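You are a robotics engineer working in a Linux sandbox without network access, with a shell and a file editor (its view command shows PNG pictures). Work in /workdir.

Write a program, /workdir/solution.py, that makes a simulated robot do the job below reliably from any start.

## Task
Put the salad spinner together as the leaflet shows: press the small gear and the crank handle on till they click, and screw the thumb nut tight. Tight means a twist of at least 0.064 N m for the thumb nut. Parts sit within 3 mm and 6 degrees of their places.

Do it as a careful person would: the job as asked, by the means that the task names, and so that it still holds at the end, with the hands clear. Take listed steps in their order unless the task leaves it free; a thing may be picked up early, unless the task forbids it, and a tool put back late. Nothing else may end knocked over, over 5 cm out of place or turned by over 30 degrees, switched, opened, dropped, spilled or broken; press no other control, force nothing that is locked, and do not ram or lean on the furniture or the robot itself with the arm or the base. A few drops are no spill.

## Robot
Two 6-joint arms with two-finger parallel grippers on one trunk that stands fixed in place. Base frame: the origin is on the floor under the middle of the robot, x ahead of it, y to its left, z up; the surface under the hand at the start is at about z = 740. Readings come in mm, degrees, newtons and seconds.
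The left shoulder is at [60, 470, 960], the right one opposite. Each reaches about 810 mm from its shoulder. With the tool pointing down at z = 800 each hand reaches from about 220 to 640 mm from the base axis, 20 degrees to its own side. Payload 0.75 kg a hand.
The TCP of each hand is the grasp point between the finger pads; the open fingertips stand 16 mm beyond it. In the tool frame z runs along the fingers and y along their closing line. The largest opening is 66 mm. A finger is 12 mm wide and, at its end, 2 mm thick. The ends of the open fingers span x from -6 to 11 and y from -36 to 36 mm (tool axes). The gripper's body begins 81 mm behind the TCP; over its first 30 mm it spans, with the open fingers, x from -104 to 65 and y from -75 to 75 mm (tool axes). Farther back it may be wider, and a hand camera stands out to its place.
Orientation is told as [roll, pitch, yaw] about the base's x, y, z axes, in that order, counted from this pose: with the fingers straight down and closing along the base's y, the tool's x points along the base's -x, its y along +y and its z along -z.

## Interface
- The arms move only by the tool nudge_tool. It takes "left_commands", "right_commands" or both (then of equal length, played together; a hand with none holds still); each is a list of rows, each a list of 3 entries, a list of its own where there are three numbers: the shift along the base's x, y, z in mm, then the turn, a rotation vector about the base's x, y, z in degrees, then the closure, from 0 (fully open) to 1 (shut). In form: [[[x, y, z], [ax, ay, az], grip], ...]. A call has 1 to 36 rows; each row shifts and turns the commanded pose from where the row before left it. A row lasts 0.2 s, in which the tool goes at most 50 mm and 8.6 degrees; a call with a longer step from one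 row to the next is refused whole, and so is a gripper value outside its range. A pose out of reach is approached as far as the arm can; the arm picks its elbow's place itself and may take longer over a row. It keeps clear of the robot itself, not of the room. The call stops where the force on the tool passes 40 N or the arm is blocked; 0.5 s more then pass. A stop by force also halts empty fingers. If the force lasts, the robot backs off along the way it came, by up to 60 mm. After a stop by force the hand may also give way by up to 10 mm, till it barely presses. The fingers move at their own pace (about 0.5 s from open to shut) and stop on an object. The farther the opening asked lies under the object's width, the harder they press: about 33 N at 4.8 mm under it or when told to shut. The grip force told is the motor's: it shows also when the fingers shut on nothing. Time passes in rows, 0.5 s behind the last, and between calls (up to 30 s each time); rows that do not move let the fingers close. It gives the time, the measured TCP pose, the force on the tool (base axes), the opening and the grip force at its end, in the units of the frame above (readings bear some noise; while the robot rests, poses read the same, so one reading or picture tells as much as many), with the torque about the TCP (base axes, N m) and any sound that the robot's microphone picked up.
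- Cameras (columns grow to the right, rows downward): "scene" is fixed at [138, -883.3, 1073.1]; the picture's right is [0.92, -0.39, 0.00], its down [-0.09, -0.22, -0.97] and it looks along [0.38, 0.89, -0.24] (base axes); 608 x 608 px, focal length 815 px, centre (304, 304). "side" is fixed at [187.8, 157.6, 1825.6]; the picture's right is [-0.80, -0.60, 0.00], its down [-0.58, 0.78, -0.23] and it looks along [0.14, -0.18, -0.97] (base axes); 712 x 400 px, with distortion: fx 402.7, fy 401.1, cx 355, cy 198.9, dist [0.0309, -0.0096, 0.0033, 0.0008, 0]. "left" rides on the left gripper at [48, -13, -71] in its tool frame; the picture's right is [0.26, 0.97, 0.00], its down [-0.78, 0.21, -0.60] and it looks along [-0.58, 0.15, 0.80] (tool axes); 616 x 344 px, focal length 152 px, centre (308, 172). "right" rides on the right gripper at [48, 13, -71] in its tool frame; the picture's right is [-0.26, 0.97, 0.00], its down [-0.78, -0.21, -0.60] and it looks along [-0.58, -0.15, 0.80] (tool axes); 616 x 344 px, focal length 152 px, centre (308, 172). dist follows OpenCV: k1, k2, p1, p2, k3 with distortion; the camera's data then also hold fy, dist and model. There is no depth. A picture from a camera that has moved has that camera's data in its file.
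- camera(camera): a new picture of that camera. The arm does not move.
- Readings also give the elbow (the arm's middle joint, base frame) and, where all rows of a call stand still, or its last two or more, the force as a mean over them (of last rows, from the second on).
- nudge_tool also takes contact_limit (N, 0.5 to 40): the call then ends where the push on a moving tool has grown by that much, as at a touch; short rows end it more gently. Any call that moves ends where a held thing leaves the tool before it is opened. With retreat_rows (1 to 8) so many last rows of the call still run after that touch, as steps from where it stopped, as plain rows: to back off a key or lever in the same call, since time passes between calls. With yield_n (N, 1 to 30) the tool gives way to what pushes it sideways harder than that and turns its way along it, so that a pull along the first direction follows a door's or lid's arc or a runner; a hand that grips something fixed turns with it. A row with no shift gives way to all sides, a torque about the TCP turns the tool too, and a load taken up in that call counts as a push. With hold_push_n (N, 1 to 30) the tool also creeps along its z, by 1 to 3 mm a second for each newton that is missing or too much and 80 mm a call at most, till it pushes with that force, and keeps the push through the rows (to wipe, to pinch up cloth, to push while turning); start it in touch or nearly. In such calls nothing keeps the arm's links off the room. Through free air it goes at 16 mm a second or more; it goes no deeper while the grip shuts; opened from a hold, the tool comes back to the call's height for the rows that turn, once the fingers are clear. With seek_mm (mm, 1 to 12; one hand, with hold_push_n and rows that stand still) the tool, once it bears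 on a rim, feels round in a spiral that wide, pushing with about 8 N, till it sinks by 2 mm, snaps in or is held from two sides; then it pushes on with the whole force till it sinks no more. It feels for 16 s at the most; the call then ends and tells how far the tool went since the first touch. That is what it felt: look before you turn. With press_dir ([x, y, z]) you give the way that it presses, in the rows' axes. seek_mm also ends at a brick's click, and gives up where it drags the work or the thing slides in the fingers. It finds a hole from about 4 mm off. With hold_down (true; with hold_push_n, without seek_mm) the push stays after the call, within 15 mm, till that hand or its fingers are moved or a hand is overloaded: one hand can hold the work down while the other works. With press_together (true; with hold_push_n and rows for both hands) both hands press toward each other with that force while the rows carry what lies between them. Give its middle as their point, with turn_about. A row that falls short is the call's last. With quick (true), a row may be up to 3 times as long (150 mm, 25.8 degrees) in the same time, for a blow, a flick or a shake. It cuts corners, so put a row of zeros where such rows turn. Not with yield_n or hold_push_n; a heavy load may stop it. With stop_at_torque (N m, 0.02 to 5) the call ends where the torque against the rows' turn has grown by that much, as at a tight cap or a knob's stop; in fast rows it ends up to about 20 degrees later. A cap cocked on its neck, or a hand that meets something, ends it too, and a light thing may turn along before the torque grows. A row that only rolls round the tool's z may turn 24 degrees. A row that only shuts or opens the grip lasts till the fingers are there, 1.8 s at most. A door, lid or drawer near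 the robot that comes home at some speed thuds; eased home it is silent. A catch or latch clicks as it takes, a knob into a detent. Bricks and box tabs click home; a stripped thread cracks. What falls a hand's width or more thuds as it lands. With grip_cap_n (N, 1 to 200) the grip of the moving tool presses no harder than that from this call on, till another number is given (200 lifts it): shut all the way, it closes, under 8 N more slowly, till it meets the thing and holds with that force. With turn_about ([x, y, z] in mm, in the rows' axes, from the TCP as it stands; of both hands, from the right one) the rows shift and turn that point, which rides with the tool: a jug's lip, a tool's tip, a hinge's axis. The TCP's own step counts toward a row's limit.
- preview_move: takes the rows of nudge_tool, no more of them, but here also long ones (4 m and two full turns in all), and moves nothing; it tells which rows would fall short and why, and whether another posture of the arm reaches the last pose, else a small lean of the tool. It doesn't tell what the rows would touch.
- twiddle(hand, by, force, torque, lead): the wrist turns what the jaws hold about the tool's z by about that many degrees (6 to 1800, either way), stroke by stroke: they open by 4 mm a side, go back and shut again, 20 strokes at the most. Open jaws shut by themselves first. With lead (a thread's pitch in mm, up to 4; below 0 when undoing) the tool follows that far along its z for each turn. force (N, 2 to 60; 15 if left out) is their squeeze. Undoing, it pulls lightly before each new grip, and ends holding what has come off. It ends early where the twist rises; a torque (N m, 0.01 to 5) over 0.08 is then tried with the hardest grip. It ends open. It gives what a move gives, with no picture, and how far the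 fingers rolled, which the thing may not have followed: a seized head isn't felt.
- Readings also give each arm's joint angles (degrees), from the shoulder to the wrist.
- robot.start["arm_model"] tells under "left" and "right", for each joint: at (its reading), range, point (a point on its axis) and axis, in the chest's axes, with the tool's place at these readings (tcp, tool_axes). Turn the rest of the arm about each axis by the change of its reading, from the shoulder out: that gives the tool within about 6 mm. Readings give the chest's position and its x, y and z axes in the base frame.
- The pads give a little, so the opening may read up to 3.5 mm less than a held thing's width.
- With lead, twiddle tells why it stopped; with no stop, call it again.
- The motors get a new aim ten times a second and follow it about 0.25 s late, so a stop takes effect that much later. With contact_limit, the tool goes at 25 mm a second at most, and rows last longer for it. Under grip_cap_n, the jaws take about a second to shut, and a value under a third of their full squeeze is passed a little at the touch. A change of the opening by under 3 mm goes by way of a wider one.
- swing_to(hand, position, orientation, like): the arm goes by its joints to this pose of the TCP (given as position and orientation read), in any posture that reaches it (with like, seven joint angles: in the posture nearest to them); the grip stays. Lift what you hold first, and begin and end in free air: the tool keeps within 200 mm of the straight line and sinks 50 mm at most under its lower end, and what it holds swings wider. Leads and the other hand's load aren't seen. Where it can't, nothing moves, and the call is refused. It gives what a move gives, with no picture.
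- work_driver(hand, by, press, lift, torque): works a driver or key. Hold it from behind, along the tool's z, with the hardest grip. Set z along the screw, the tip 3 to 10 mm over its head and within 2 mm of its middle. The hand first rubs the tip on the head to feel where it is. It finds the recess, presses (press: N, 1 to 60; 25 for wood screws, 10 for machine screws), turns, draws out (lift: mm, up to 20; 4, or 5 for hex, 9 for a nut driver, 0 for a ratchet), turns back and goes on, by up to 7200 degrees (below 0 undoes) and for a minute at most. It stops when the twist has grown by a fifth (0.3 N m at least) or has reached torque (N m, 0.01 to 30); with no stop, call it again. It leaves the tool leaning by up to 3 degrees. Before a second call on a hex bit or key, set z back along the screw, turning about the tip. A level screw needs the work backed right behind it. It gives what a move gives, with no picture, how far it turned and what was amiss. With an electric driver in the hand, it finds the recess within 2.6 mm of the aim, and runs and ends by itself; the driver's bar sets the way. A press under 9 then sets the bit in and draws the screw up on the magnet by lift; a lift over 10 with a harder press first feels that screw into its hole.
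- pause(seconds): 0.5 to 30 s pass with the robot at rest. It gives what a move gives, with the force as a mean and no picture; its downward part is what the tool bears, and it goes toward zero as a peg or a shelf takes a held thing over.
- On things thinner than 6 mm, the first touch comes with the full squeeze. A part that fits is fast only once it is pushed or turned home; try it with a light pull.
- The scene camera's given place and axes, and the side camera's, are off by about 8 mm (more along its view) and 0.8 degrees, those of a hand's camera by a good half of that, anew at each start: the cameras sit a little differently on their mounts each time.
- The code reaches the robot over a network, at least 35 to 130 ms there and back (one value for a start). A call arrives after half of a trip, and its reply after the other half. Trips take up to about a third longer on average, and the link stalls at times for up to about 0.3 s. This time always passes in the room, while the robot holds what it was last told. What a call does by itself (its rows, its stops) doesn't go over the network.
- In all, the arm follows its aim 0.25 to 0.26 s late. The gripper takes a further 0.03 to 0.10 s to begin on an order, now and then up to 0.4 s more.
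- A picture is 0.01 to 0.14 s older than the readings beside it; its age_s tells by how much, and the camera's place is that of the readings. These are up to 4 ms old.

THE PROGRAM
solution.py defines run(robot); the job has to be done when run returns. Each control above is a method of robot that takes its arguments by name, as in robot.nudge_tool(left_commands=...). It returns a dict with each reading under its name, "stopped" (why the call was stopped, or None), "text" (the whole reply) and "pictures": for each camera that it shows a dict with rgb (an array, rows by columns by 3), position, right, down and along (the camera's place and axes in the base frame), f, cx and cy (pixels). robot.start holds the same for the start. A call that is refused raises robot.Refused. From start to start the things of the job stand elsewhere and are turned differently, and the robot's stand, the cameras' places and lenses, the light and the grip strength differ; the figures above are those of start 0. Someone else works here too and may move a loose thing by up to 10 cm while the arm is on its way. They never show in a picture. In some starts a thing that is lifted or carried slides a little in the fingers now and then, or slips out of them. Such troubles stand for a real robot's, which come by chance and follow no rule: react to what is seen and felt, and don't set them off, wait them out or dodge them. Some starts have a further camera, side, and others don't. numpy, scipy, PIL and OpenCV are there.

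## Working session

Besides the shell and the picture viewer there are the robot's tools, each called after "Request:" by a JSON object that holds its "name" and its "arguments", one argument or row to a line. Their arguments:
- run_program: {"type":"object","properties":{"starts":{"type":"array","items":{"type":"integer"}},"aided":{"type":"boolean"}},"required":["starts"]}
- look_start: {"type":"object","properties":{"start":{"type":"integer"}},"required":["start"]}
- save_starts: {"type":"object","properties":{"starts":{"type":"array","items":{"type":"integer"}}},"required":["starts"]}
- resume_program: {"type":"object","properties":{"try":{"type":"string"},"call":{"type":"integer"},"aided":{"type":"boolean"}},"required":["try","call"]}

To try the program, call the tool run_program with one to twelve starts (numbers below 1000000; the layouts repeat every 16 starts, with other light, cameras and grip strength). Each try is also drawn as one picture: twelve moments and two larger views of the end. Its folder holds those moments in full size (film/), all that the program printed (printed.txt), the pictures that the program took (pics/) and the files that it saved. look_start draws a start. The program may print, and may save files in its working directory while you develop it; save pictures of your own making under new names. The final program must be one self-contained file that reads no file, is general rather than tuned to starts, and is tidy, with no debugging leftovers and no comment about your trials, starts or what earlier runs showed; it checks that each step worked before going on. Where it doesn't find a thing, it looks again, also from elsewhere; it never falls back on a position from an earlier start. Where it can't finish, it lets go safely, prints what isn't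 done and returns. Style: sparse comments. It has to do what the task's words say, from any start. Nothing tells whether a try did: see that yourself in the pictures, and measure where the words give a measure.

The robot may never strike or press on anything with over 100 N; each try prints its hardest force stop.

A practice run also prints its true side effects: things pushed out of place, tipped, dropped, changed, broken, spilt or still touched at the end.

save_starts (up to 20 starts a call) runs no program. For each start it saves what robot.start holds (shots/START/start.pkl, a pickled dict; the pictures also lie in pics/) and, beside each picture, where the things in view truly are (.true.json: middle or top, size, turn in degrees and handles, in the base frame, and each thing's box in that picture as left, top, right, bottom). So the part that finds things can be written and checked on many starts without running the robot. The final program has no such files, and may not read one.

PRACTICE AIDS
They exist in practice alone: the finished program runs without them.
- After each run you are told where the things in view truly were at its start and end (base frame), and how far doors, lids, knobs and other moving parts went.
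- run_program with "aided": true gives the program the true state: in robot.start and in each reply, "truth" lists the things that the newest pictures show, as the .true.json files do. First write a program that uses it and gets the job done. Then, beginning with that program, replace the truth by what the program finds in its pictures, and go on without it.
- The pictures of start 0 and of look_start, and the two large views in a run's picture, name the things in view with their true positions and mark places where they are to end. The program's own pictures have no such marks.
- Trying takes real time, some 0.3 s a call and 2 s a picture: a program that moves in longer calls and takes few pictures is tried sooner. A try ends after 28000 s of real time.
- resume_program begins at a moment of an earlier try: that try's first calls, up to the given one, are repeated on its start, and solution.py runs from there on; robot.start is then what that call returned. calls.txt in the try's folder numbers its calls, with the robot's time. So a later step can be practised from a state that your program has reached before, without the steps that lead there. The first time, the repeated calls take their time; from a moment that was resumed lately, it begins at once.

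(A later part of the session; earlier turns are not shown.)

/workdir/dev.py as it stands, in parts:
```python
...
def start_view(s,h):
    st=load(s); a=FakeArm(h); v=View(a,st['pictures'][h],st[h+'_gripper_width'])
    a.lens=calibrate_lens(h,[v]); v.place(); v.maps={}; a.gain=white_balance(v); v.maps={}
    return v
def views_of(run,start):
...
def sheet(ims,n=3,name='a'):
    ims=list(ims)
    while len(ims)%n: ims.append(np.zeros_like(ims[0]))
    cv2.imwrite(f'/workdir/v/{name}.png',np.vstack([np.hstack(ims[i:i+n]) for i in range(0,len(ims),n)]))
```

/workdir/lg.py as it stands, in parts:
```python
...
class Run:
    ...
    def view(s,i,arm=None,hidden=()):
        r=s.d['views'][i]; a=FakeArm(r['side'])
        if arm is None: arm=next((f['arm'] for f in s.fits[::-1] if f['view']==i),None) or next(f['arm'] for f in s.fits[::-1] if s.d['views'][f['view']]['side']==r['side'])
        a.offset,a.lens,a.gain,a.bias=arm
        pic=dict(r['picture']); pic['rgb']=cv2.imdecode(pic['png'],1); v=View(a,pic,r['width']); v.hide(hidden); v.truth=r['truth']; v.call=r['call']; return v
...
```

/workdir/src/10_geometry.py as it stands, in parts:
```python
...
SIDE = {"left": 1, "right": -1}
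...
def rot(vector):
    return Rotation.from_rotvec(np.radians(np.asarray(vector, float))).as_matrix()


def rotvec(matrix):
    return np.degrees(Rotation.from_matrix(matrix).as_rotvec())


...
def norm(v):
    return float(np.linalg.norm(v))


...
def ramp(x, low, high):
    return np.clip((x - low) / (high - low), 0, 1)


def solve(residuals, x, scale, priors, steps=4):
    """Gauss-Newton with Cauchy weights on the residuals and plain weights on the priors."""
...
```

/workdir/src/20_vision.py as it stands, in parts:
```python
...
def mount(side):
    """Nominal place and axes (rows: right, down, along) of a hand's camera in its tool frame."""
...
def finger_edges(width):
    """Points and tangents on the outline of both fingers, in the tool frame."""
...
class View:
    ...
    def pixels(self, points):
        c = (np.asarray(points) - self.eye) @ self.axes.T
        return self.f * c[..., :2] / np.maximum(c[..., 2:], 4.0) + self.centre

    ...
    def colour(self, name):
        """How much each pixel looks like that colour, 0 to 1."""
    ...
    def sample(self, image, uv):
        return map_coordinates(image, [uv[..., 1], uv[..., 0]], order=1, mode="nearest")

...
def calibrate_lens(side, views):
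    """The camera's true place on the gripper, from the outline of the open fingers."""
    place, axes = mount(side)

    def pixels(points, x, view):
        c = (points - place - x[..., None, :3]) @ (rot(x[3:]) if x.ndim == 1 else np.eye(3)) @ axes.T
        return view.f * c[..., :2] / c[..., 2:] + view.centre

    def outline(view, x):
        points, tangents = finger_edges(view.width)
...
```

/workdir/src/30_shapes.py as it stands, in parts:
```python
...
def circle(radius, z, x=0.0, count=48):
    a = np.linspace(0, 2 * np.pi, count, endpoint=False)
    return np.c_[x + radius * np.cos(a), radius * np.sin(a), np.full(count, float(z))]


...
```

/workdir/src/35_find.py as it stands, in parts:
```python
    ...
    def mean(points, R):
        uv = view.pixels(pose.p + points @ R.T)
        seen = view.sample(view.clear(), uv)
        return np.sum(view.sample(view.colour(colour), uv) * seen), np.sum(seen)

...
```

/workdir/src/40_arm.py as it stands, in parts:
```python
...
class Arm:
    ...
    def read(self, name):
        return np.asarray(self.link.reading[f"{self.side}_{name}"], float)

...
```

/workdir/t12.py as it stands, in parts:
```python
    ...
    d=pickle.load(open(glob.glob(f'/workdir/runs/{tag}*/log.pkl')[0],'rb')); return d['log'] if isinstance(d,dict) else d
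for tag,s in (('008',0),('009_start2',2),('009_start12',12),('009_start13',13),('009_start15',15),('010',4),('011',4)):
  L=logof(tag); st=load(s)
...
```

```bash
cd /workdir && cut -c1-200 runs/030_start28/printed.txt | head -85; echo; grep -n -E "Trouble|BLOCKED|search|survey|set_down|choose|pick" runs/030_start27/printed.txt | cut -c1-200
```

```text
 21 survey: bowl(-1.7,-2.8,0.6) basket(-0.5,-0.3,0.4) disc(-1.5,-0.7,0.1) lid(0.8,-0.3,0.7) wheel(1.6,-1.0,-1.9) gear(-3.1,2.4,1.7) nut(0.7,1.3,1.7) handle(-0.1,-0.8,1.7) front 285 l[0.5,-0.0,0.1,-1.0
== 0 at call 21 clock 33.1 pics 10 cpu 16 wall 58
 23 inspect: bowl (580.1,-22.2,740.4 y0 t0.2 s0.98/200) T(576,-24 z740 y75 t0)
 23 choose_spot: 368.0,0.0,740.0
 32 pick: gear (351.2,4.1,739.1 y-0 t0.1 s0.83/67) r lean0 q6 -2 str561 w31.6 held 2.8,0.0,18.6 T(352,4 z765 y-31 t0)
 42 push: 0.0 (393.7,-202.9,744.8 y-20 t0.5) T(392,-203 z744 y-51 t2) F4
 44 set_down: 392.0,-204.0,744.0
 47 inspect: bowl (580.4,-22.2,740.5 y0 t0.1 s0.99/174) T(576,-24 z740 y75 t0)
 62 inspect: bowl (369.1,5.4,737.8 y0 t0.4 s1.00/242) T(366,5 z740 y77 t0)
== 1 at call 62 clock 90.5 pics 16 cpu 17 wall 163
 66 inspect: bowl (365.1,6.0,740.2 y0 t0.7 s1.00/238) T(366,5 z740 y77 t0)
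 76 pick: basket (409.2,311.0,744.8 y0 t0.4 s0.93/131) l lean0 q6 0 str387 w23.7 held 4.9,0.0,30.7 T(408,310 z767 y-83 t0)
 79 measure: gap 100.7 off -0.1,1.9 held 4.4,0.1,32.2 s0.31 w23.7 (365.0,8.2,850.1 y-32 t0.3) T(367,8 z851 y-115 t1) F-2
 80 bowl_change: 0.000
 85 measure: gap 21.0 off -1.8,2.3 held 4.4,0.1,32.2 s0.31 w23.7 (363.2,8.6,770.0 y-32 t0.8) T(365,7 z771 y-116 t1) F1
 87 dip: (365.6,5.8,763.5 y-32 t0.1) T(367,4 z765 y-116 t0) F2
 94 push: 0.0 (366.2,4.7,746.5 y-32 t0.5) T(367,3 z749 y-116 t0) F-2
 95 measure: gap -2.3 off 1.2,-1.2 held 4.7,0.3,32.1 s0.30 w23.7 (366.2,5.0,746.6 y-32 t0.5) T(367,3 z749 y-116 t0) F-2
 98 push: 4 (367.1,3.5,748.3 y-32 t0.4) T(368,2 z750 y-116 t0) F-2
 103 seated: True (366.3,3.8,748.1 y0 t0.8 s0.94/200) rel 1.3,-2.3,-1.0 T(368,2 z749 y-116 t0)
== 2 at call 103 clock 132.8 pics 24 cpu 19 wall 251
 105 inspect: basket (366.5,3.2,748.3 y0 t0.2 s0.96/202) T(368,2 z749 y-116 t0)
 115 pick: disc (573.3,223.3,743.7 y-0 t0.3 s1.00/180) l lean0 q6 1 str576 w10.8 held 3.2,0.0,26.5 T(575,222 z768 y-84 t0)
 118 measure: gap 49.3 off -1.6,0.9 held 2.8,-0.0,26.9 s0.85 w10.8 (364.9,3.9,855.3 y-31 t0.7) T(367,3 z856 y-115 t1) F-2
 119 bowl_change: 0.000
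 123 measure: gap 13.8 off -0.7,0.3 held 3.1,-0.1,27.0 s1.00 w10.8 (365.9,3.3,820.2 y-31 t0.3) T(368,2 z822 y-115 t0) F1
 129 dip: (367.6,1.3,808.7 y-31 t0.5) T(369,0 z810 y-115 t1) F0
 132 push: 0.0 (367.0,1.2,805.1 y-31 t0.5) T(369,0 z807 y-115 t0) F-1
 133 measure: gap -0.9 off 0.4,-1.5 held 3.3,0.0,27.0 s1.00 w10.8 (366.9,1.5,805.1 y-31 t0.3) T(369,0 z807 y-115 t0) F-1
 136 push: 4 (367.9,0.9,804.8 y-31 t0.4) T(370,-1 z806 y-115 t1) F4
 141 seated: True (367.2,1.6,804.9 y-0 t0.3 s0.99/218) rel 0.6,-1.5,-1.4 T(369,0 z807 y-115 t0)
== 3 at call 141 clock 167.5 pics 32 cpu 20 wall 325
 145 inspect: disc (371.4,1.3,802.5 y0 t0.2 s0.97/199) T(369,0 z807 y-115 t0)
 153 lower: BLOCKED 2.4,0.8,4.5
 160 lower: BLOCKED 1.0,0.2,4.8
 167 lower: BLOCKED 1.1,0.5,4.4
 174 lower: BLOCKED 1.2,0.3,4.6
 181 lower: BLOCKED 2.5,0.8,4.8
 188 lower: BLOCKED 1.4,0.7,4.4
Trouble: the lid could not be gripped.
 193 inspect: disc (370.8,1.1,802.3 y0 t0.3 s0.98/196) T(369,0 z807 y-115 t0)
 201 lower: BLOCKED 1.0,0.9,4.6
 208 lower: BLOCKED 1.8,0.8,4.4
 215 lower: BLOCKED 2.3,0.5,4.8
 223 lower: BLOCKED 1.4,0.3,4.3
 231 lower: BLOCKED 3.0,0.7,4.5
 238 lower: BLOCKED 1.4,-0.4,4.6
Trouble: the lid could not be gripped.
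 243 inspect: disc (371.0,1.1,802.2 y0 t0.3 s0.98/195) T(369,0 z807 y-115 t0)
 251 lower: BLOCKED 3.1,-0.3,4.7
 263 pick: lid (579.8,-273.1,743.4 y65 t1.1 s0.91/190) r lean4 q6 135 str563 w29.5 held 2.1,-0.0,30.7 T(575,-274 z751 y65 t1)
 266 measure: gap 58.3 off -1.8,-4.1 held 3.4,-1.9,31.0 s0.72 w29.5 (369.1,-2.7,873.3 y-124 t4.5) T(369,-2 z868 y-123 t5) F-2
 267 bowl_change: 0.000
 271 measure: gap 37.5 off 1.0,-1.6 held 3.6,-2.4,31.1 s0.81 w29.5 (371.9,-0.2,852.5 y-124 t0.4) T(370,-1 z855 y-124 t1) F2
 273 dip: (370.1,0.6,844.6 y-124 t0.8) T(368,-1 z847 y-124 t1) F-0
 280 push: 0.0 (370.4,1.9,815.5 y-124 t0.2) T(368,1 z820 y-124 t0) F2
 281 measure: gap 0.3 off -0.4,0.4 held 3.6,-2.5,31.0 s0.86 w29.5 (370.5,1.8,815.5 y-124 t0.5) T(368,1 z820 y-124 t0) F2
 284 push: 4 (370.5,1.9,815.4 y-124 t0.3) T(368,1 z820 y-124 t0) F2
 289 seated: True (369.6,1.6,815.6 y-124 t0.3 s0.94/245) rel -1.4,0.4,0.4 T(368,1 z820 y-124 t0)
== 4 at call 289 clock 335.8 pics 57 cpu 31 wall 606
 291 inspect: lid (369.8,1.4,815.5 y-125 t0.3 s0.92/236) T(368,1 z820 y-124 t0)
 303 pick: gear (403.3,-199.9,743.0 y10 t0.1 s0.91/68) r lean3 q6 -3 str428 w31.7 held 4.6,0.0,19.6 T(400,-203 z764 y-50 t1)
 307 measure: gap 37.9 off -2.0,-2.7 held 7.3,-0.2,15.1 s0.37 w31.7 (367.7,-1.1,874.5 y26 t0.1) T(369,-1 z872 y-32 t0) F2 on (370.0,1.6,815.5 y-125 t0.5 s1.00/162)
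 311 measure: gap 16.1 off 0.8,-0.5 held 7.1,-0.7,16.1 s0.38 w31.7 (370.7,1.1,853.0 y27 t3.0) T(372,2 z852 y-29 t0) F2 on (370.1,1.7,815.6 y-125 t0.4 s1.00/129)
 313 dip: (369.9,2.6,852.2 y27 t2.7) T(371,3 z851 y-29 t0) F10
 318 push: 0.0 (370.8,5.3,842.3 y29 t1.0) T(372,7 z839 y-31 t34) F5
 319 measure: gap 5.6 off 0.5,3.0 held 7.1,-0.7,16.1 s0.23 w31.6 (370.8,5.3,842.3 y29 t1.0) T(372,7 z839 y-31 t34) F5 on (370.4,2.3,816.0 y-125 t0.3 s1.00/110)
 327 push: 16 (371.2,6.7,830.3 y29 t0.3) T(373,10 z837 y-31 t39) F2
 328 measure: gap -6.5 off 0.3,4.5 held 7.1,-0.7,16.1 s0.27 w28.4 (371.2,6.7,830.3 y29 t0.3) T(373,10 z837 y-31 t39) F2 on (371.0,2.2,816.1 y-125 t0.3 s1.00/98)
 333 seated: False (371.2,6.7,830.3 y29 t0.3) rel 0.3,4.5,-6.8 T(380,25 z827 y-30 t27)
Trouble: the gear is not in its place.
 335 inspect: lid (370.6,1.6,815.7 y-124 t0.3 s0.93/238) T(369,1 z820 y-124 t0)
Trouble: the gear is nowhere to be seen.
 377 inspect: lid (370.7,1.8,815.6 y-124 t0.3 s0.91/235) T(369,1 z820 y-124 t0)
Trouble: the gear is nowhere to be seen.
NOT DONE press the small gear on

1: 21 survey: bowl(2.0,-3.5,2.4) basket(3.7,-3.4,2.0) disc(3.4,-4.4,-0.1) lid(-1.6,-3.9,0.6) wheel(-1.0,-3.1,-0.5) gear(2.4,-4.2,1.7) nut(-3.6,-2.3,1.9) handle(1.1,-4.2,1.3) front 271 l[1.3,0.5,-0.7,-
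4: 23 choose_spot: 352.0,-24.0,740.0
9: 58 pick: basket (354.9,269.5,744.3 y0 t1.4 s0.92/129) l lean1 q6 -2 str356 w24.0 held 2.9,0.0,28.7 T(351,270 z769 y-88 t0)
20: 97 pick: disc (511.9,168.4,743.0 y0 t0.4 s1.00/164) l lean3 q6 -1 str537 w10.9 held 2.5,0.0,26.0 T(511,171 z771 y-88 t0)
31: 134 pick: lid (499.7,-309.9,743.1 y-93 t0.6 s0.94/196) r lean0 q6 -65 str472 w29.3 held 2.3,-0.0,25.2 T(501,-304 z769 y-93 t0)
41: 175 pick: gear (554.1,0.4,739.6 y13 t0.1 s0.90/92) l lean31 q6 32 str582 w30.8 held 8.1,0.0,17.6 T(550,3 z762 y43 t1)
44: 189 set_down: 384.0,152.0,744.0
46: 201 pick: gear (383.1,150.2,743.7 y3 t0.0 s0.87/75) l lean5 q6 -1 str440 w31.5 held 2.2,0.0,17.2 T(380,152 z769 y63 t0)
55: 233 pick: wheel (320.7,-258.4,744.2 y-67 t0.3 s0.70/202) r lean0 q6 -70 str340 w20.9 held 2.7,0.0,24.8 T(326,-263 z769 y-67 t0)
65: 275 pick: nut (488.0,-526.9,740.2 y-0 t0.0 s0.82/42) r lean0 q6 82 str434 w25.8 held 3.5,-0.0,19.2 T(493,-523 z765 y169 t0)
92: 359 pick: handle (523.6,-97.5,740.2 y-0 t0.1 s0.96/50) r lean4 q6 3 str585 w22.5 held 4.7,-0.0,28.0 T(523,-91 z770 y-150 t0)
```

```bash
cd /workdir && cat > t30.py <<'E'
from lg import *
for tag in ('027','028','029','030_start27','030_start28'):
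    r=Run(tag)
    for s in SIDE:
        f=next(f for f in r.fits[::-1] if r.d['views'][f['view']]['side']==s); o,l,g,b=f['arm']
        print(tag,s[0],'lens',l[0]-mount(s)[0],rotvec(l[1].T@mount(s)[1]),'off',o,'gain',g,'bias',b)
r=Run('030_start28'); ims=[]
for i in (3,4,5):
    v=r.view(i); im=cv2.resize(v.rgb[...,::-1].astype(np.uint8),None,fx=3,fy=3,interpolation=cv2.INTER_CUBIC)
    im=(255*(im/255)**.7).astype(np.uint8)
    P,_=finger_edges(v.width)
    for u in v.pixels(v.p+P@v.R.T): cv2.circle(im,tuple(np.rint((u+.5)*3-.5).astype(int)),1,(255,0,255),-1)
    ims.append(im[480:1032,300:1600])
sheet(ims[1:],1)
E
python3 t30.py
```

```text
027 l lens [ 0.89 -1.78 -4.36] [-0.02 -0.41  0.25] off [ 0.06  0.07  0.03 -0.85  2.13  2.13] gain [1.2  1.2  1.23] bias [-0.77  0.05  0.2 ]
027 r lens [ 3.25 -3.97  3.85] [ 0.23 -0.2   0.21] off [-0.19 -0.25  0.42  1.61 -0.1  -1.04] gain [1.17 1.16 1.18] bias [-0.15 -0.52 -0.18]
028 l lens [-1.79  4.37  8.4 ] [ 0.12 -0.32 -0.32] off [-0.01 -0.03 -0.02  0.78 -0.94 -2.66] gain [1.12 1.12 1.11] bias [-0.57 -0.38  0.41]
028 r lens [-1.3   2.92 -0.17] [ 0.21 -0.15  0.1 ] off [ 0.   -0.03  0.27 -0.74  1.08  2.83] gain [0.89 0.87 0.87] bias [ 0.62 -0.21 -0.36]
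029 l lens [ 2.22 -1.42 -4.1 ] [-0.06  0.12  0.2 ] off [ 0.01  0.01 -0.07  0.92 -0.91 -2.76] gain [1.1  1.12 1.12] bias [-0.25 -0.56  0.52]
029 r lens [-3.23 -3.26  4.98] [-0.25  0.16 -0.22] off [-0.25  0.04  0.12 -0.71  1.1   2.72] gain [0.84 0.81 0.77] bias [ 0.26 -0.21 -0.39]
030_start27 l lens [-3.19 -1.77 -0.41] [ 0.08 -0.45 -0.47] off [ 1.28  0.49 -0.67 -2.26 -1.05 -1.54] gain [1.36 1.43 1.51] bias [ 0.51 -0.65  0.81]
030_start27 r lens [ 3.87 -0.25 -3.98] [0.74 0.19 0.18] off [-0.48  0.24 -0.22 -0.34  1.02 -2.73] gain [1.14 1.1  1.09] bias [ 0.24  0.49 -0.34]
030_start28 l lens [-2.88 -1.81  4.17] [-0.01  0.12  0.11] off [ 0.51 -0.02  0.06 -0.99  0.07  0.87] gain [1.42 1.38 1.43] bias [ 0.34 -0.25  0.4 ]
030_start28 r lens [ 5.    2.11 -0.13] [-0.15  0.23 -1.34] off [-0.68 -0.36 -0.22  2.28  0.53  2.29] gain [1.16 1.15 1.17] bias [ 0.35  0.46 -0.33]
```

View /workdir/v/a.png

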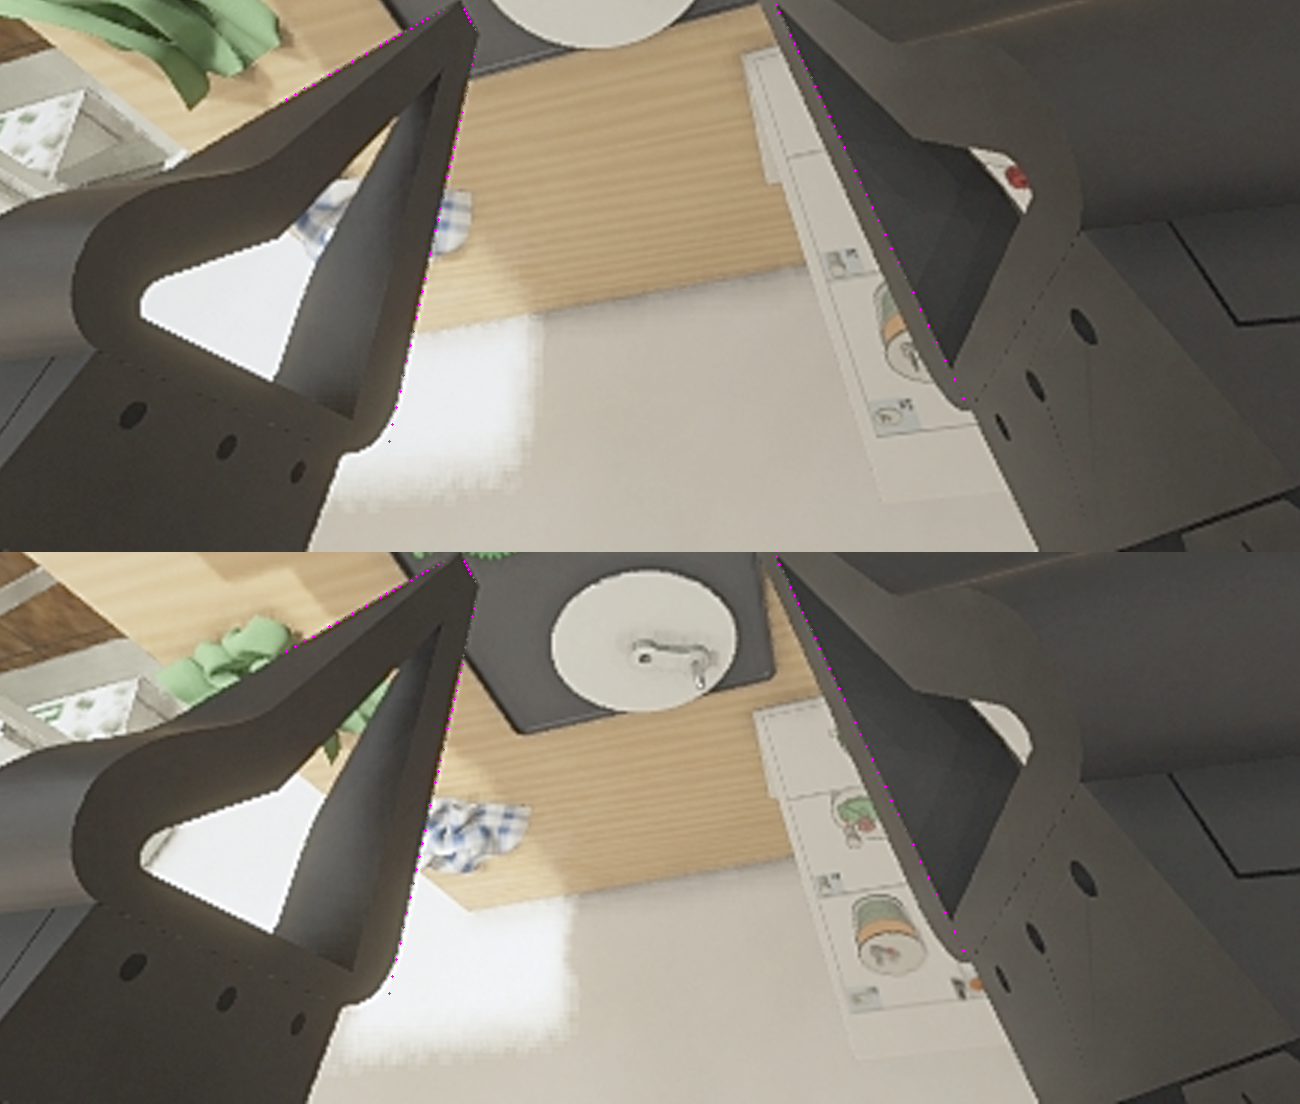

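```bash
cd /workdir && cat > lens2.py <<'E'
def calibrate_lens2(side, views, show=False):
    """The camera's true place on the gripper, from the outline of the open fingers."""
    place, axes = mount(side)
    view = copy(views[0])
    view.rgb = np.max([v.rgb for v in views], 0)
    light = view.rgb.sum(2)
    view.maps = {"finger": ramp(-light / np.percentile(light, 70), -0.85, -0.3)}
    points, tangents = finger_edges(np.mean([v.width for v in views]))

    def pixels(points, x):
        c = (points - place - x[..., None, :3]) @ (rot(x[3:]) if x.ndim == 1 else np.eye(3)) @ axes.T
        return view.f * c[..., :2] / c[..., 2:] + view.centre

    def normals(x):
        t = pixels(points + 0.1 * tangents, x) - pixels(points, x)
        return np.c_[t[:, 1], -t[:, 0]] / np.linalg.norm(t, axis=1)[:, None]

    grid = np.mgrid[-16:16.1:1, -13:13.1:1, -19.5:19.6:1.5].reshape(3, -1).T
    uv = np.clip(np.rint(pixels(points, grid)).astype(int), 0, np.array(light.shape[::-1]) - 1)
    slope = sum(gaussian_filter(view.colour("finger"), 2, order=order)[uv[..., 1], uv[..., 0]] * normals(np.zeros(6))[:, i]
                for i, order in enumerate([(0, 1), (1, 0)]))
    x = np.r_[grid[np.argmin(np.clip(slope, -0.12, 0.12).sum(1))], 0, 0, 0]
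    for span in (4, 3, 2):
        n = normals(x)
        edges, sure = view.edges(pixels(points, x), n, "finger", span)
        misses = lambda v: np.sum((pixels(points, v) - edges) * n, 1) * sure
        x, _ = solve(misses, x, span / 7, lambda v: v * np.repeat([0.07, 1.2], 3))
    if show: return x, view, pixels(points,x), np.mean((np.abs(misses(x))<0.6*sure)&(sure>.3))
    return place + x[:3], axes @ rot(x[3:]).T
E
cat > t31.py <<'E'
from lg import *
from copy import copy
exec(open('lens2.py').read())
sets=[]
for tag in ('027','028','029','030_start27','030_start28'):
    r=Run(tag)
    for s,idx in (('left',(0,1,2)),('right',(3,4,5))): sets.append((tag,s,[r.view(i) for i in idx]))
for run,st in (('009_start2',2),('009_start12',12),('009_start13',13),('009_start15',15)):
    V,arms=views_of(run,st)
    for s in SIDE: sets.append((run,s,[v for v in V.values() if v.arm.side==s and v.width>60][:3]))
for k in range(16):
    for s in SIDE: sets.append((f'shot{k}',s,[start_view(k,s)]))
ims=[]
for tag,s,vs in sets:
    l=calibrate_lens(s,vs); x,v,uv,su=calibrate_lens2(s,vs,True); d=l[0]-mount(s)[0]
    print(tag,s[0],'new',x,'support %.2f'%su,'old-new',d-x[:3],'<<<<' if norm(d-x[:3])>1.2 else '')
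    if norm(d-x[:3])>1.2 or su<.7:
        im=cv2.resize(v.rgb[...,::-1].astype(np.uint8),None,fx=2,fy=2,interpolation=cv2.INTER_CUBIC); im=(255*(im/255)**.7).astype(np.uint8)
        for u in uv: cv2.circle(im,tuple(np.rint((u+.5)*2-.5).astype(int)),1,(255,0,255),-1)
        im=np.ascontiguousarray(im[260:680,280:1000]); cv2.putText(im,tag+s[0],(3,15),0,.6,(0,255,255),1); ims.append(im)
sheet(ims[:6],2)
E
python3 t31.py
```

```text
027 l new [ 0.88 -1.77 -4.34 -0.03 -0.41  0.25] support 1.00 old-new [ 0.01 -0.01 -0.03] 
027 r new [ 3.24 -3.95  3.91  0.22 -0.2   0.23] support 1.00 old-new [ 0.01 -0.02 -0.06] 
028 l new [-1.78  4.34  8.5   0.11 -0.34 -0.34] support 1.00 old-new [-0.01  0.03 -0.1 ] 
028 r new [-1.29  2.91 -0.09  0.2  -0.17  0.09] support 0.94 old-new [-0.02  0.01 -0.08] 
029 l new [ 2.23 -1.38 -4.05 -0.05  0.11  0.22] support 1.00 old-new [-0.01 -0.04 -0.05] 
029 r new [-3.23 -3.28  5.01 -0.27  0.15 -0.22] support 0.98 old-new [-0.    0.02 -0.03] 
030_start27 l new [-3.19 -1.74 -0.4   0.08 -0.45 -0.45] support 1.00 old-new [-0.   -0.02 -0.01] 
030_start27 r new [ 3.87 -0.25 -3.94  0.73  0.18  0.19] support 1.00 old-new [-0.   -0.   -0.04] 
030_start28 l new [-2.89 -1.79  4.17 -0.    0.13  0.13] support 1.00 old-new [ 0.   -0.03 -0.  ] 
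030_start28 r new [ 6.32  6.92 -5.49  0.23  0.22  0.12] support 0.93 old-new [-1.32 -4.81  5.36] <<<<
009_start2 l new [-7.33  6.2   7.32 -0.16 -0.09 -0.21] support 1.00 old-new [-0.   -0.02 -0.03] 
009_start2 r new [-6.02  0.79  9.49  0.35  0.38  0.54] support 1.00 old-new [-0.01 -0.1  -0.24] 
009_start12 l new [ 5.5  -4.7  -3.78  0.09 -0.17  0.1 ] support 0.98 old-new [-0.05 -0.04 -0.13] 
009_start12 r new [-8.63 -0.66  2.53  0.17 -0.44  0.14] support 0.94 old-new [-0.01 -0.03 -0.08] 
009_start13 l new [-5.54  0.44  1.04 -0.36  0.42 -0.06] support 1.00 old-new [-0.04 -0.04 -0.07] 
009_start13 r new [ 3.26  1.53 -6.35 -0.05 -0.67  0.56] support 0.98 old-new [ 0.01 -0.11 -0.22] 
009_start15 l new [ 7.98 -1.76 -7.27 -0.02 -0.06 -0.29] support 1.00 old-new [-0.   -0.02 -0.06] 
009_start15 r new [ 0.48 -1.64 -0.64 -0.15 -0.16 -0.05] support 0.94 old-new [-0.   -0.03 -0.08] 
shot0 l new [ 0.88 -1.79 -4.35 -0.05 -0.4   0.25] support 0.94 old-new [0. 0. 0.] 
shot0 r new [ 3.27 -4.    3.91  0.21 -0.25  0.2 ] support 0.99 old-new [-0.  0. -0.] 
shot1 l new [ 2.84  0.81  1.96  0.    0.24 -0.24] support 0.95 old-new [-0.  0. -0.] 
shot1 r new [-1.59  2.67 -2.16  0.22  0.23  0.51] support 0.89 old-new [ 0. -0.  0.] 
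shot2 l new [-7.3   6.26  7.36 -0.14 -0.13 -0.19] support 0.92 old-new [-0.   -0.01  0.  ] 
shot2 r new [-6.03  0.75  9.31  0.36  0.43  0.51] support 0.92 old-new [-0.   -0.01 -0.02] 
shot3 l new [ 2.27  6.12  0.27 -0.18  0.05 -0.2 ] support 0.91 old-new [-0.   -0.01 -0.01] 
shot3 r new [ 2.66  2.4  -6.37 -0.61  0.28  0.79] support 0.88 old-new [0. 0. 0.] 
shot4 l new [ 1.19 -0.15  4.96  0.48 -0.31  0.09] support 0.88 old-new [ 0.  0. -0.] 
shot4 r new [-6.84  4.06  3.63 -0.15  0.15  0.36] support 0.89 old-new [ 0. -0. -0.] 
shot5 l new [ 0.15  2.96  0.26  0.11 -0.14  0.03] support 0.89 old-new [-0.    0.01 -0.  ] 
shot5 r new [-1.95  2.74  6.87  0.34  0.28 -0.09] support 0.92 old-new [ 0.   -0.01 -0.  ] 
shot6 l new [ 2.14 -3.51 -4.74  0.46 -0.1  -0.51] support 0.87 old-new [-0. -0.  0.] 
shot6 r new [-2.    0.14 -6.68  0.22 -0.13  0.07] support 0.83 old-new [ 0.   -0.01 -0.  ] 
shot7 l new [-1.77  4.37  8.43  0.12 -0.34 -0.32] support 0.94 old-new [-0.   -0.   -0.01] 
shot7 r new [-1.32  2.99 -0.1   0.23 -0.17  0.13] support 0.84 old-new [0.   0.   0.01] 
shot8 l new [ 3.02  0.61 -8.49  0.07  0.05  0.16] support 0.91 old-new [0.01 0.01 0.  ] 
shot8 r new [ 5.75 -3.67 -7.54  0.29 -0.24  0.1 ] support 0.87 old-new [ 0. -0. -0.] 
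shot9 l new [ 3.74 -6.34  0.5  -0.17 -0.26 -0.1 ] support 0.91 old-new [-0. -0.  0.] 
shot9 r new [-5.18 -1.33  3.82 -0.04  0.07 -0.05] support 0.92 old-new [0. 0. 0.] 
shot10 l new [ 4.89  1.03 -1.77 -0.22 -0.17  0.21] support 0.92 old-new [-0.   -0.01  0.01] 
shot10 r new [-2.15 -0.53 -6.26  0.19 -0.39  0.48] support 0.89 old-new [ 0. -0. -0.] 
shot11 l new [-5.51 -2.69  1.02 -0.06  0.17 -0.51] support 0.97 old-new [-0. -0.  0.] 
shot11 r new [ 6.55 -1.15 -8.17  0.32 -0.25  0.13] support 0.89 old-new [0.01 0.01 0.01] 
shot12 l new [ 5.47 -4.84 -3.79  0.05 -0.14  0.03] support 0.96 old-new [0. 0. 0.] 
shot12 r new [-8.64 -0.73  2.49  0.14 -0.4   0.1 ] support 0.78 old-new [-0.   -0.   -0.01] 
shot13 l new [-5.54  0.49  1.05 -0.34  0.43 -0.03] support 0.97 old-new [ 0. -0.  0.] 
shot13 r new [ 3.23  1.44 -6.54 -0.03 -0.58  0.49] support 0.79 old-new [ 0.    0.01 -0.  ] 
shot14 l new [-2.75 -0.63  4.15 -0.01  0.12 -0.2 ] support 0.92 old-new [-0.  0. -0.] 
shot14 r new [ 3.27  1.66  0.2  -0.28  0.13 -1.46] support 0.80 old-new [-0.01 -0.06 -0.02] 
shot15 l new [ 7.99 -1.83 -7.18 -0.05 -0.08 -0.32] support 0.98 old-new [-0. -0.  0.] 
shot15 r new [ 0.47 -1.64 -0.71 -0.15 -0.13 -0.05] support 0.93 old-new [-0.   -0.   -0.01] 
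```

View /workdir/v/a.png

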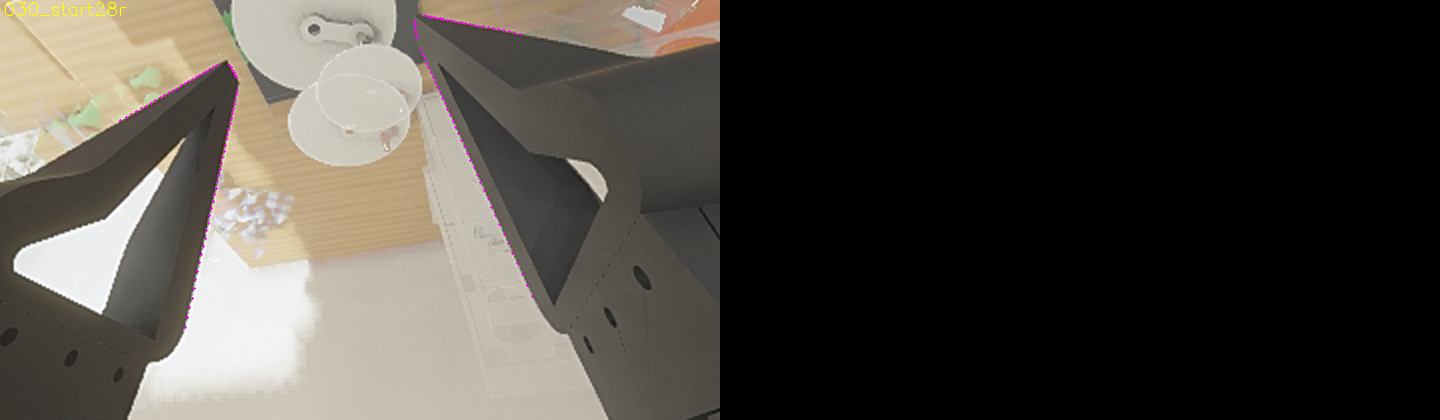

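```bash
cd /workdir && cat > t32.py <<'E'
from lg import *
from copy import copy
exec(open('lens2.py').read())
ims=[]
for k in (14,12):
    x,v,uv,su=calibrate_lens2('right',[start_view(k,'right')],True)
    for src in (v.rgb[...,::-1],np.dstack([v.colour('finger')*255]*3)):
        im=cv2.resize(src.astype(np.uint8),None,fx=2,fy=2,interpolation=cv2.INTER_CUBIC); im=(255*(im/255)**.7).astype(np.uint8)
        for u in uv: cv2.circle(im,tuple(np.rint((u+.5)*2-.5).astype(int)),1,(255,0,255),-1)
        ims.append(np.ascontiguousarray(im[260:680,280:1000]))
sheet(ims,2)
E
python3 t32.py
```

```text
(no output)
```

View /workdir/v/a.png

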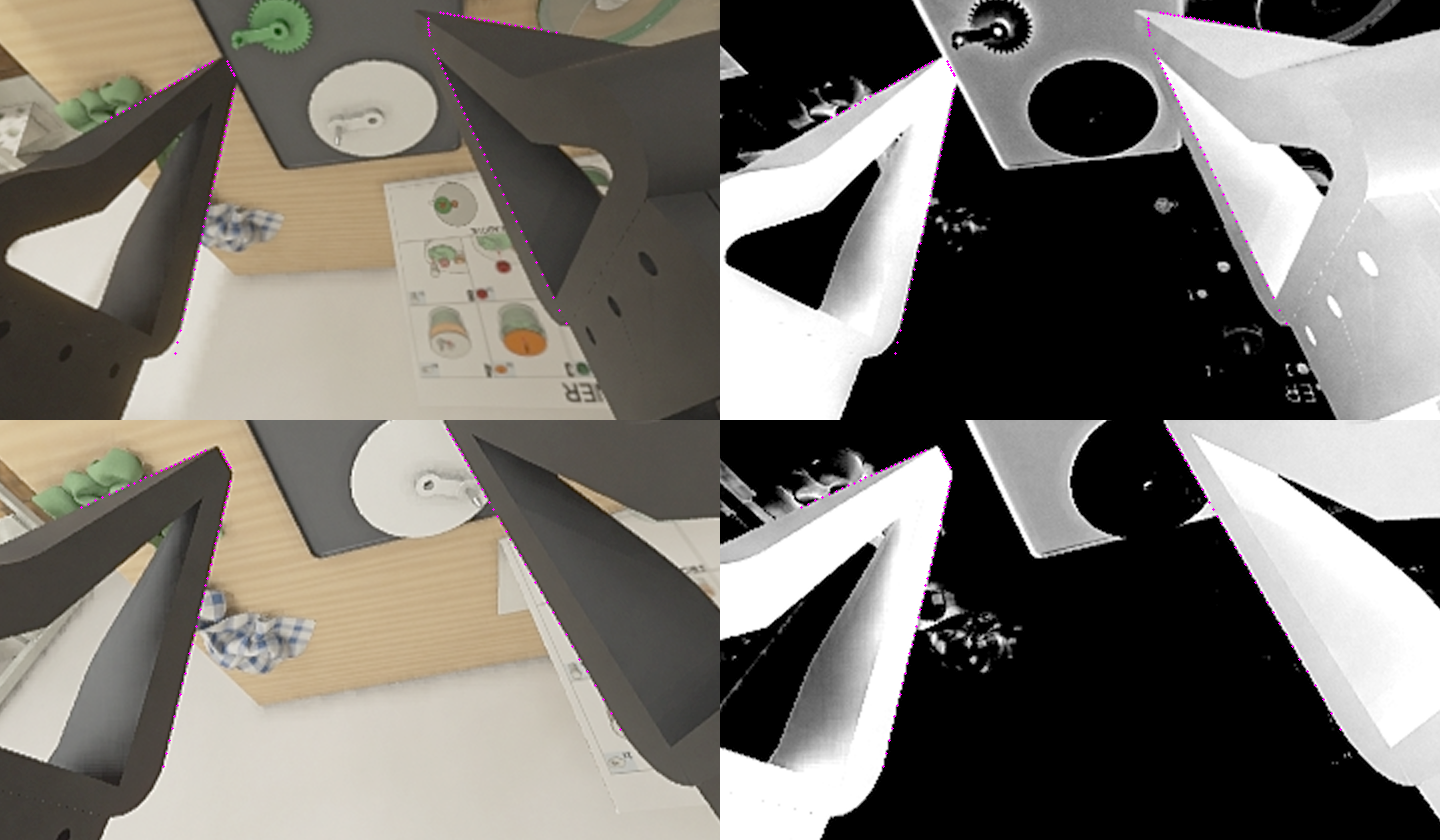

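```bash
cd /workdir && cat > lens2.py <<'E'
def calibrate_lens2(side, views, show=False):
    """The camera's true place on the gripper, from the outline of the open fingers against all that lay behind them."""
    place, axes = mount(side)
    view = copy(views[0])
    view.rgb = np.max([v.rgb for v in views], 0)
    light = view.rgb.sum(2)
    finger = ramp(-light / np.percentile(light, 70), -0.85, -0.42)
    view.maps = {"finger": finger}
    points, tangents = finger_edges(np.mean([v.width for v in views]))

    def pixels(points, x):
        c = (points - place - x[..., None, :3]) @ (rot(x[3:]) if x.ndim == 1 else np.eye(3)) @ axes.T
        return view.f * c[..., :2] / c[..., 2:] + view.centre

    def normals(x):
        t = pixels(points + 0.1 * tangents, x) - pixels(points, x)
        return np.c_[t[:, 1], -t[:, 0]] / np.linalg.norm(t, axis=1)[:, None]

    def refine(x):
        for span in (4, 3, 2):
            n = normals(x)
            edges, sure = view.edges(pixels(points, x), n, "finger", span)
            x, _ = solve(lambda v: np.sum((pixels(points, v) - edges) * n, 1) * sure, x, span / 7,
                         lambda v: v * np.repeat([0.07, 1.2], 3))
        return x

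    def contrast(x):
        uv, n = pixels(points, x), 1.5 * normals(x)
        return np.sum(view.sample(finger, uv - n) - view.sample(finger, uv + n)) - 2 * x[3:] @ x[3:]

    grid = np.mgrid[-16:16.1:1, -13:13.1:1, -19.5:19.6:1.5].reshape(3, -1).T
    uv = np.clip(np.rint(pixels(points, grid)).astype(int), 0, np.array(light.shape[::-1]) - 1)
    slope = sum(gaussian_filter(finger, 2, order=order)[uv[..., 1], uv[..., 0]] @ normals(np.zeros(6))[:, i]
                for i, order in enumerate([(0, 1), (1, 0)]))
    starts = []
    for _ in range(8):
        starts.append(grid[np.argmin(slope)])
        slope[np.linalg.norm(grid - starts[-1], axis=1) < 3] = 0
    x = max((refine(np.r_[start, 0, 0, 0]) for start in starts), key=contrast)
    if show: return x, view, pixels(points,x), contrast(x)/len(points)
    return place + x[:3], axes @ rot(x[3:]).T
E
time python3 t31.py | awk '{ if ($0 ~ /<<<</ || NR<19 || $0 ~ /shot1[234] r/) print }' | cut -c1-130
```

```text
027 l new [ 0.88 -1.77 -4.34 -0.03 -0.41  0.25] support 0.94 old-new [ 0.01 -0.01 -0.03] 
027 r new [ 3.24 -3.95  3.91  0.22 -0.2   0.23] support 0.97 old-new [ 0.01 -0.02 -0.06] 
028 l new [-1.78  4.33  8.5   0.11 -0.34 -0.34] support 0.87 old-new [-0.    0.03 -0.1 ] 
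028 r new [-1.29  2.9  -0.09  0.2  -0.17  0.09] support 0.92 old-new [-0.01  0.02 -0.07] 
029 l new [ 2.23 -1.37 -4.05 -0.05  0.11  0.22] support 0.93 old-new [-0.01 -0.04 -0.05] 
029 r new [-3.23 -3.28  5.02 -0.27  0.15 -0.22] support 0.96 old-new [-0.    0.02 -0.03] 
030_start27 l new [-3.19 -1.74 -0.4   0.08 -0.45 -0.46] support 0.96 old-new [ 0.   -0.02 -0.01] 
030_start27 r new [ 3.87 -0.25 -3.94  0.72  0.18  0.19] support 0.96 old-new [ 0.   -0.   -0.04] 
030_start28 l new [-2.89 -1.79  4.17 -0.    0.13  0.13] support 0.96 old-new [ 0.   -0.03 -0.  ] 
030_start28 r new [ 6.32  6.92 -5.49  0.23  0.22  0.12] support 0.89 old-new [-1.32 -4.81  5.36] <<<<
009_start2 l new [-7.33  6.2   7.32 -0.16 -0.09 -0.21] support 0.90 old-new [-0.   -0.02 -0.03] 
009_start2 r new [-6.01  0.77  9.51  0.34  0.36  0.54] support 0.91 old-new [-0.02 -0.09 -0.26] 
009_start12 l new [ 5.5  -4.69 -3.79  0.09 -0.17  0.1 ] support 0.88 old-new [-0.04 -0.05 -0.12] 
009_start12 r new [-8.64 -0.67  2.53  0.17 -0.43  0.14] support 0.89 old-new [-0.   -0.02 -0.07] 
009_start13 l new [-5.54  0.43  1.04 -0.36  0.42 -0.06] support 0.91 old-new [-0.04 -0.04 -0.07] 
009_start13 r new [ 3.26  1.53 -6.35 -0.05 -0.66  0.56] support 0.96 old-new [ 0.01 -0.11 -0.22] 
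009_start15 l new [ 7.98 -1.76 -7.27 -0.02 -0.07 -0.29] support 0.89 old-new [-0.   -0.02 -0.06] 
009_start15 r new [ 0.48 -1.65 -0.61 -0.16 -0.16 -0.05] support 0.84 old-new [-0.   -0.02 -0.11] 
shot12 r new [-8.64 -0.73  2.49  0.14 -0.4   0.1 ] support 0.75 old-new [-0.   -0.01 -0.01] 
shot13 r new [ 3.23  1.49 -6.53 -0.02 -0.58  0.51] support 0.72 old-new [ 0.   -0.03 -0.01] 
shot14 r new [ 4.69  6.17 -5.68  0.14  0.21 -0.23] support 0.61 old-new [-1.44 -4.56  5.86] <<<<
real	1m19.121s
user	1m11.888s
sys	0m14.492s
```

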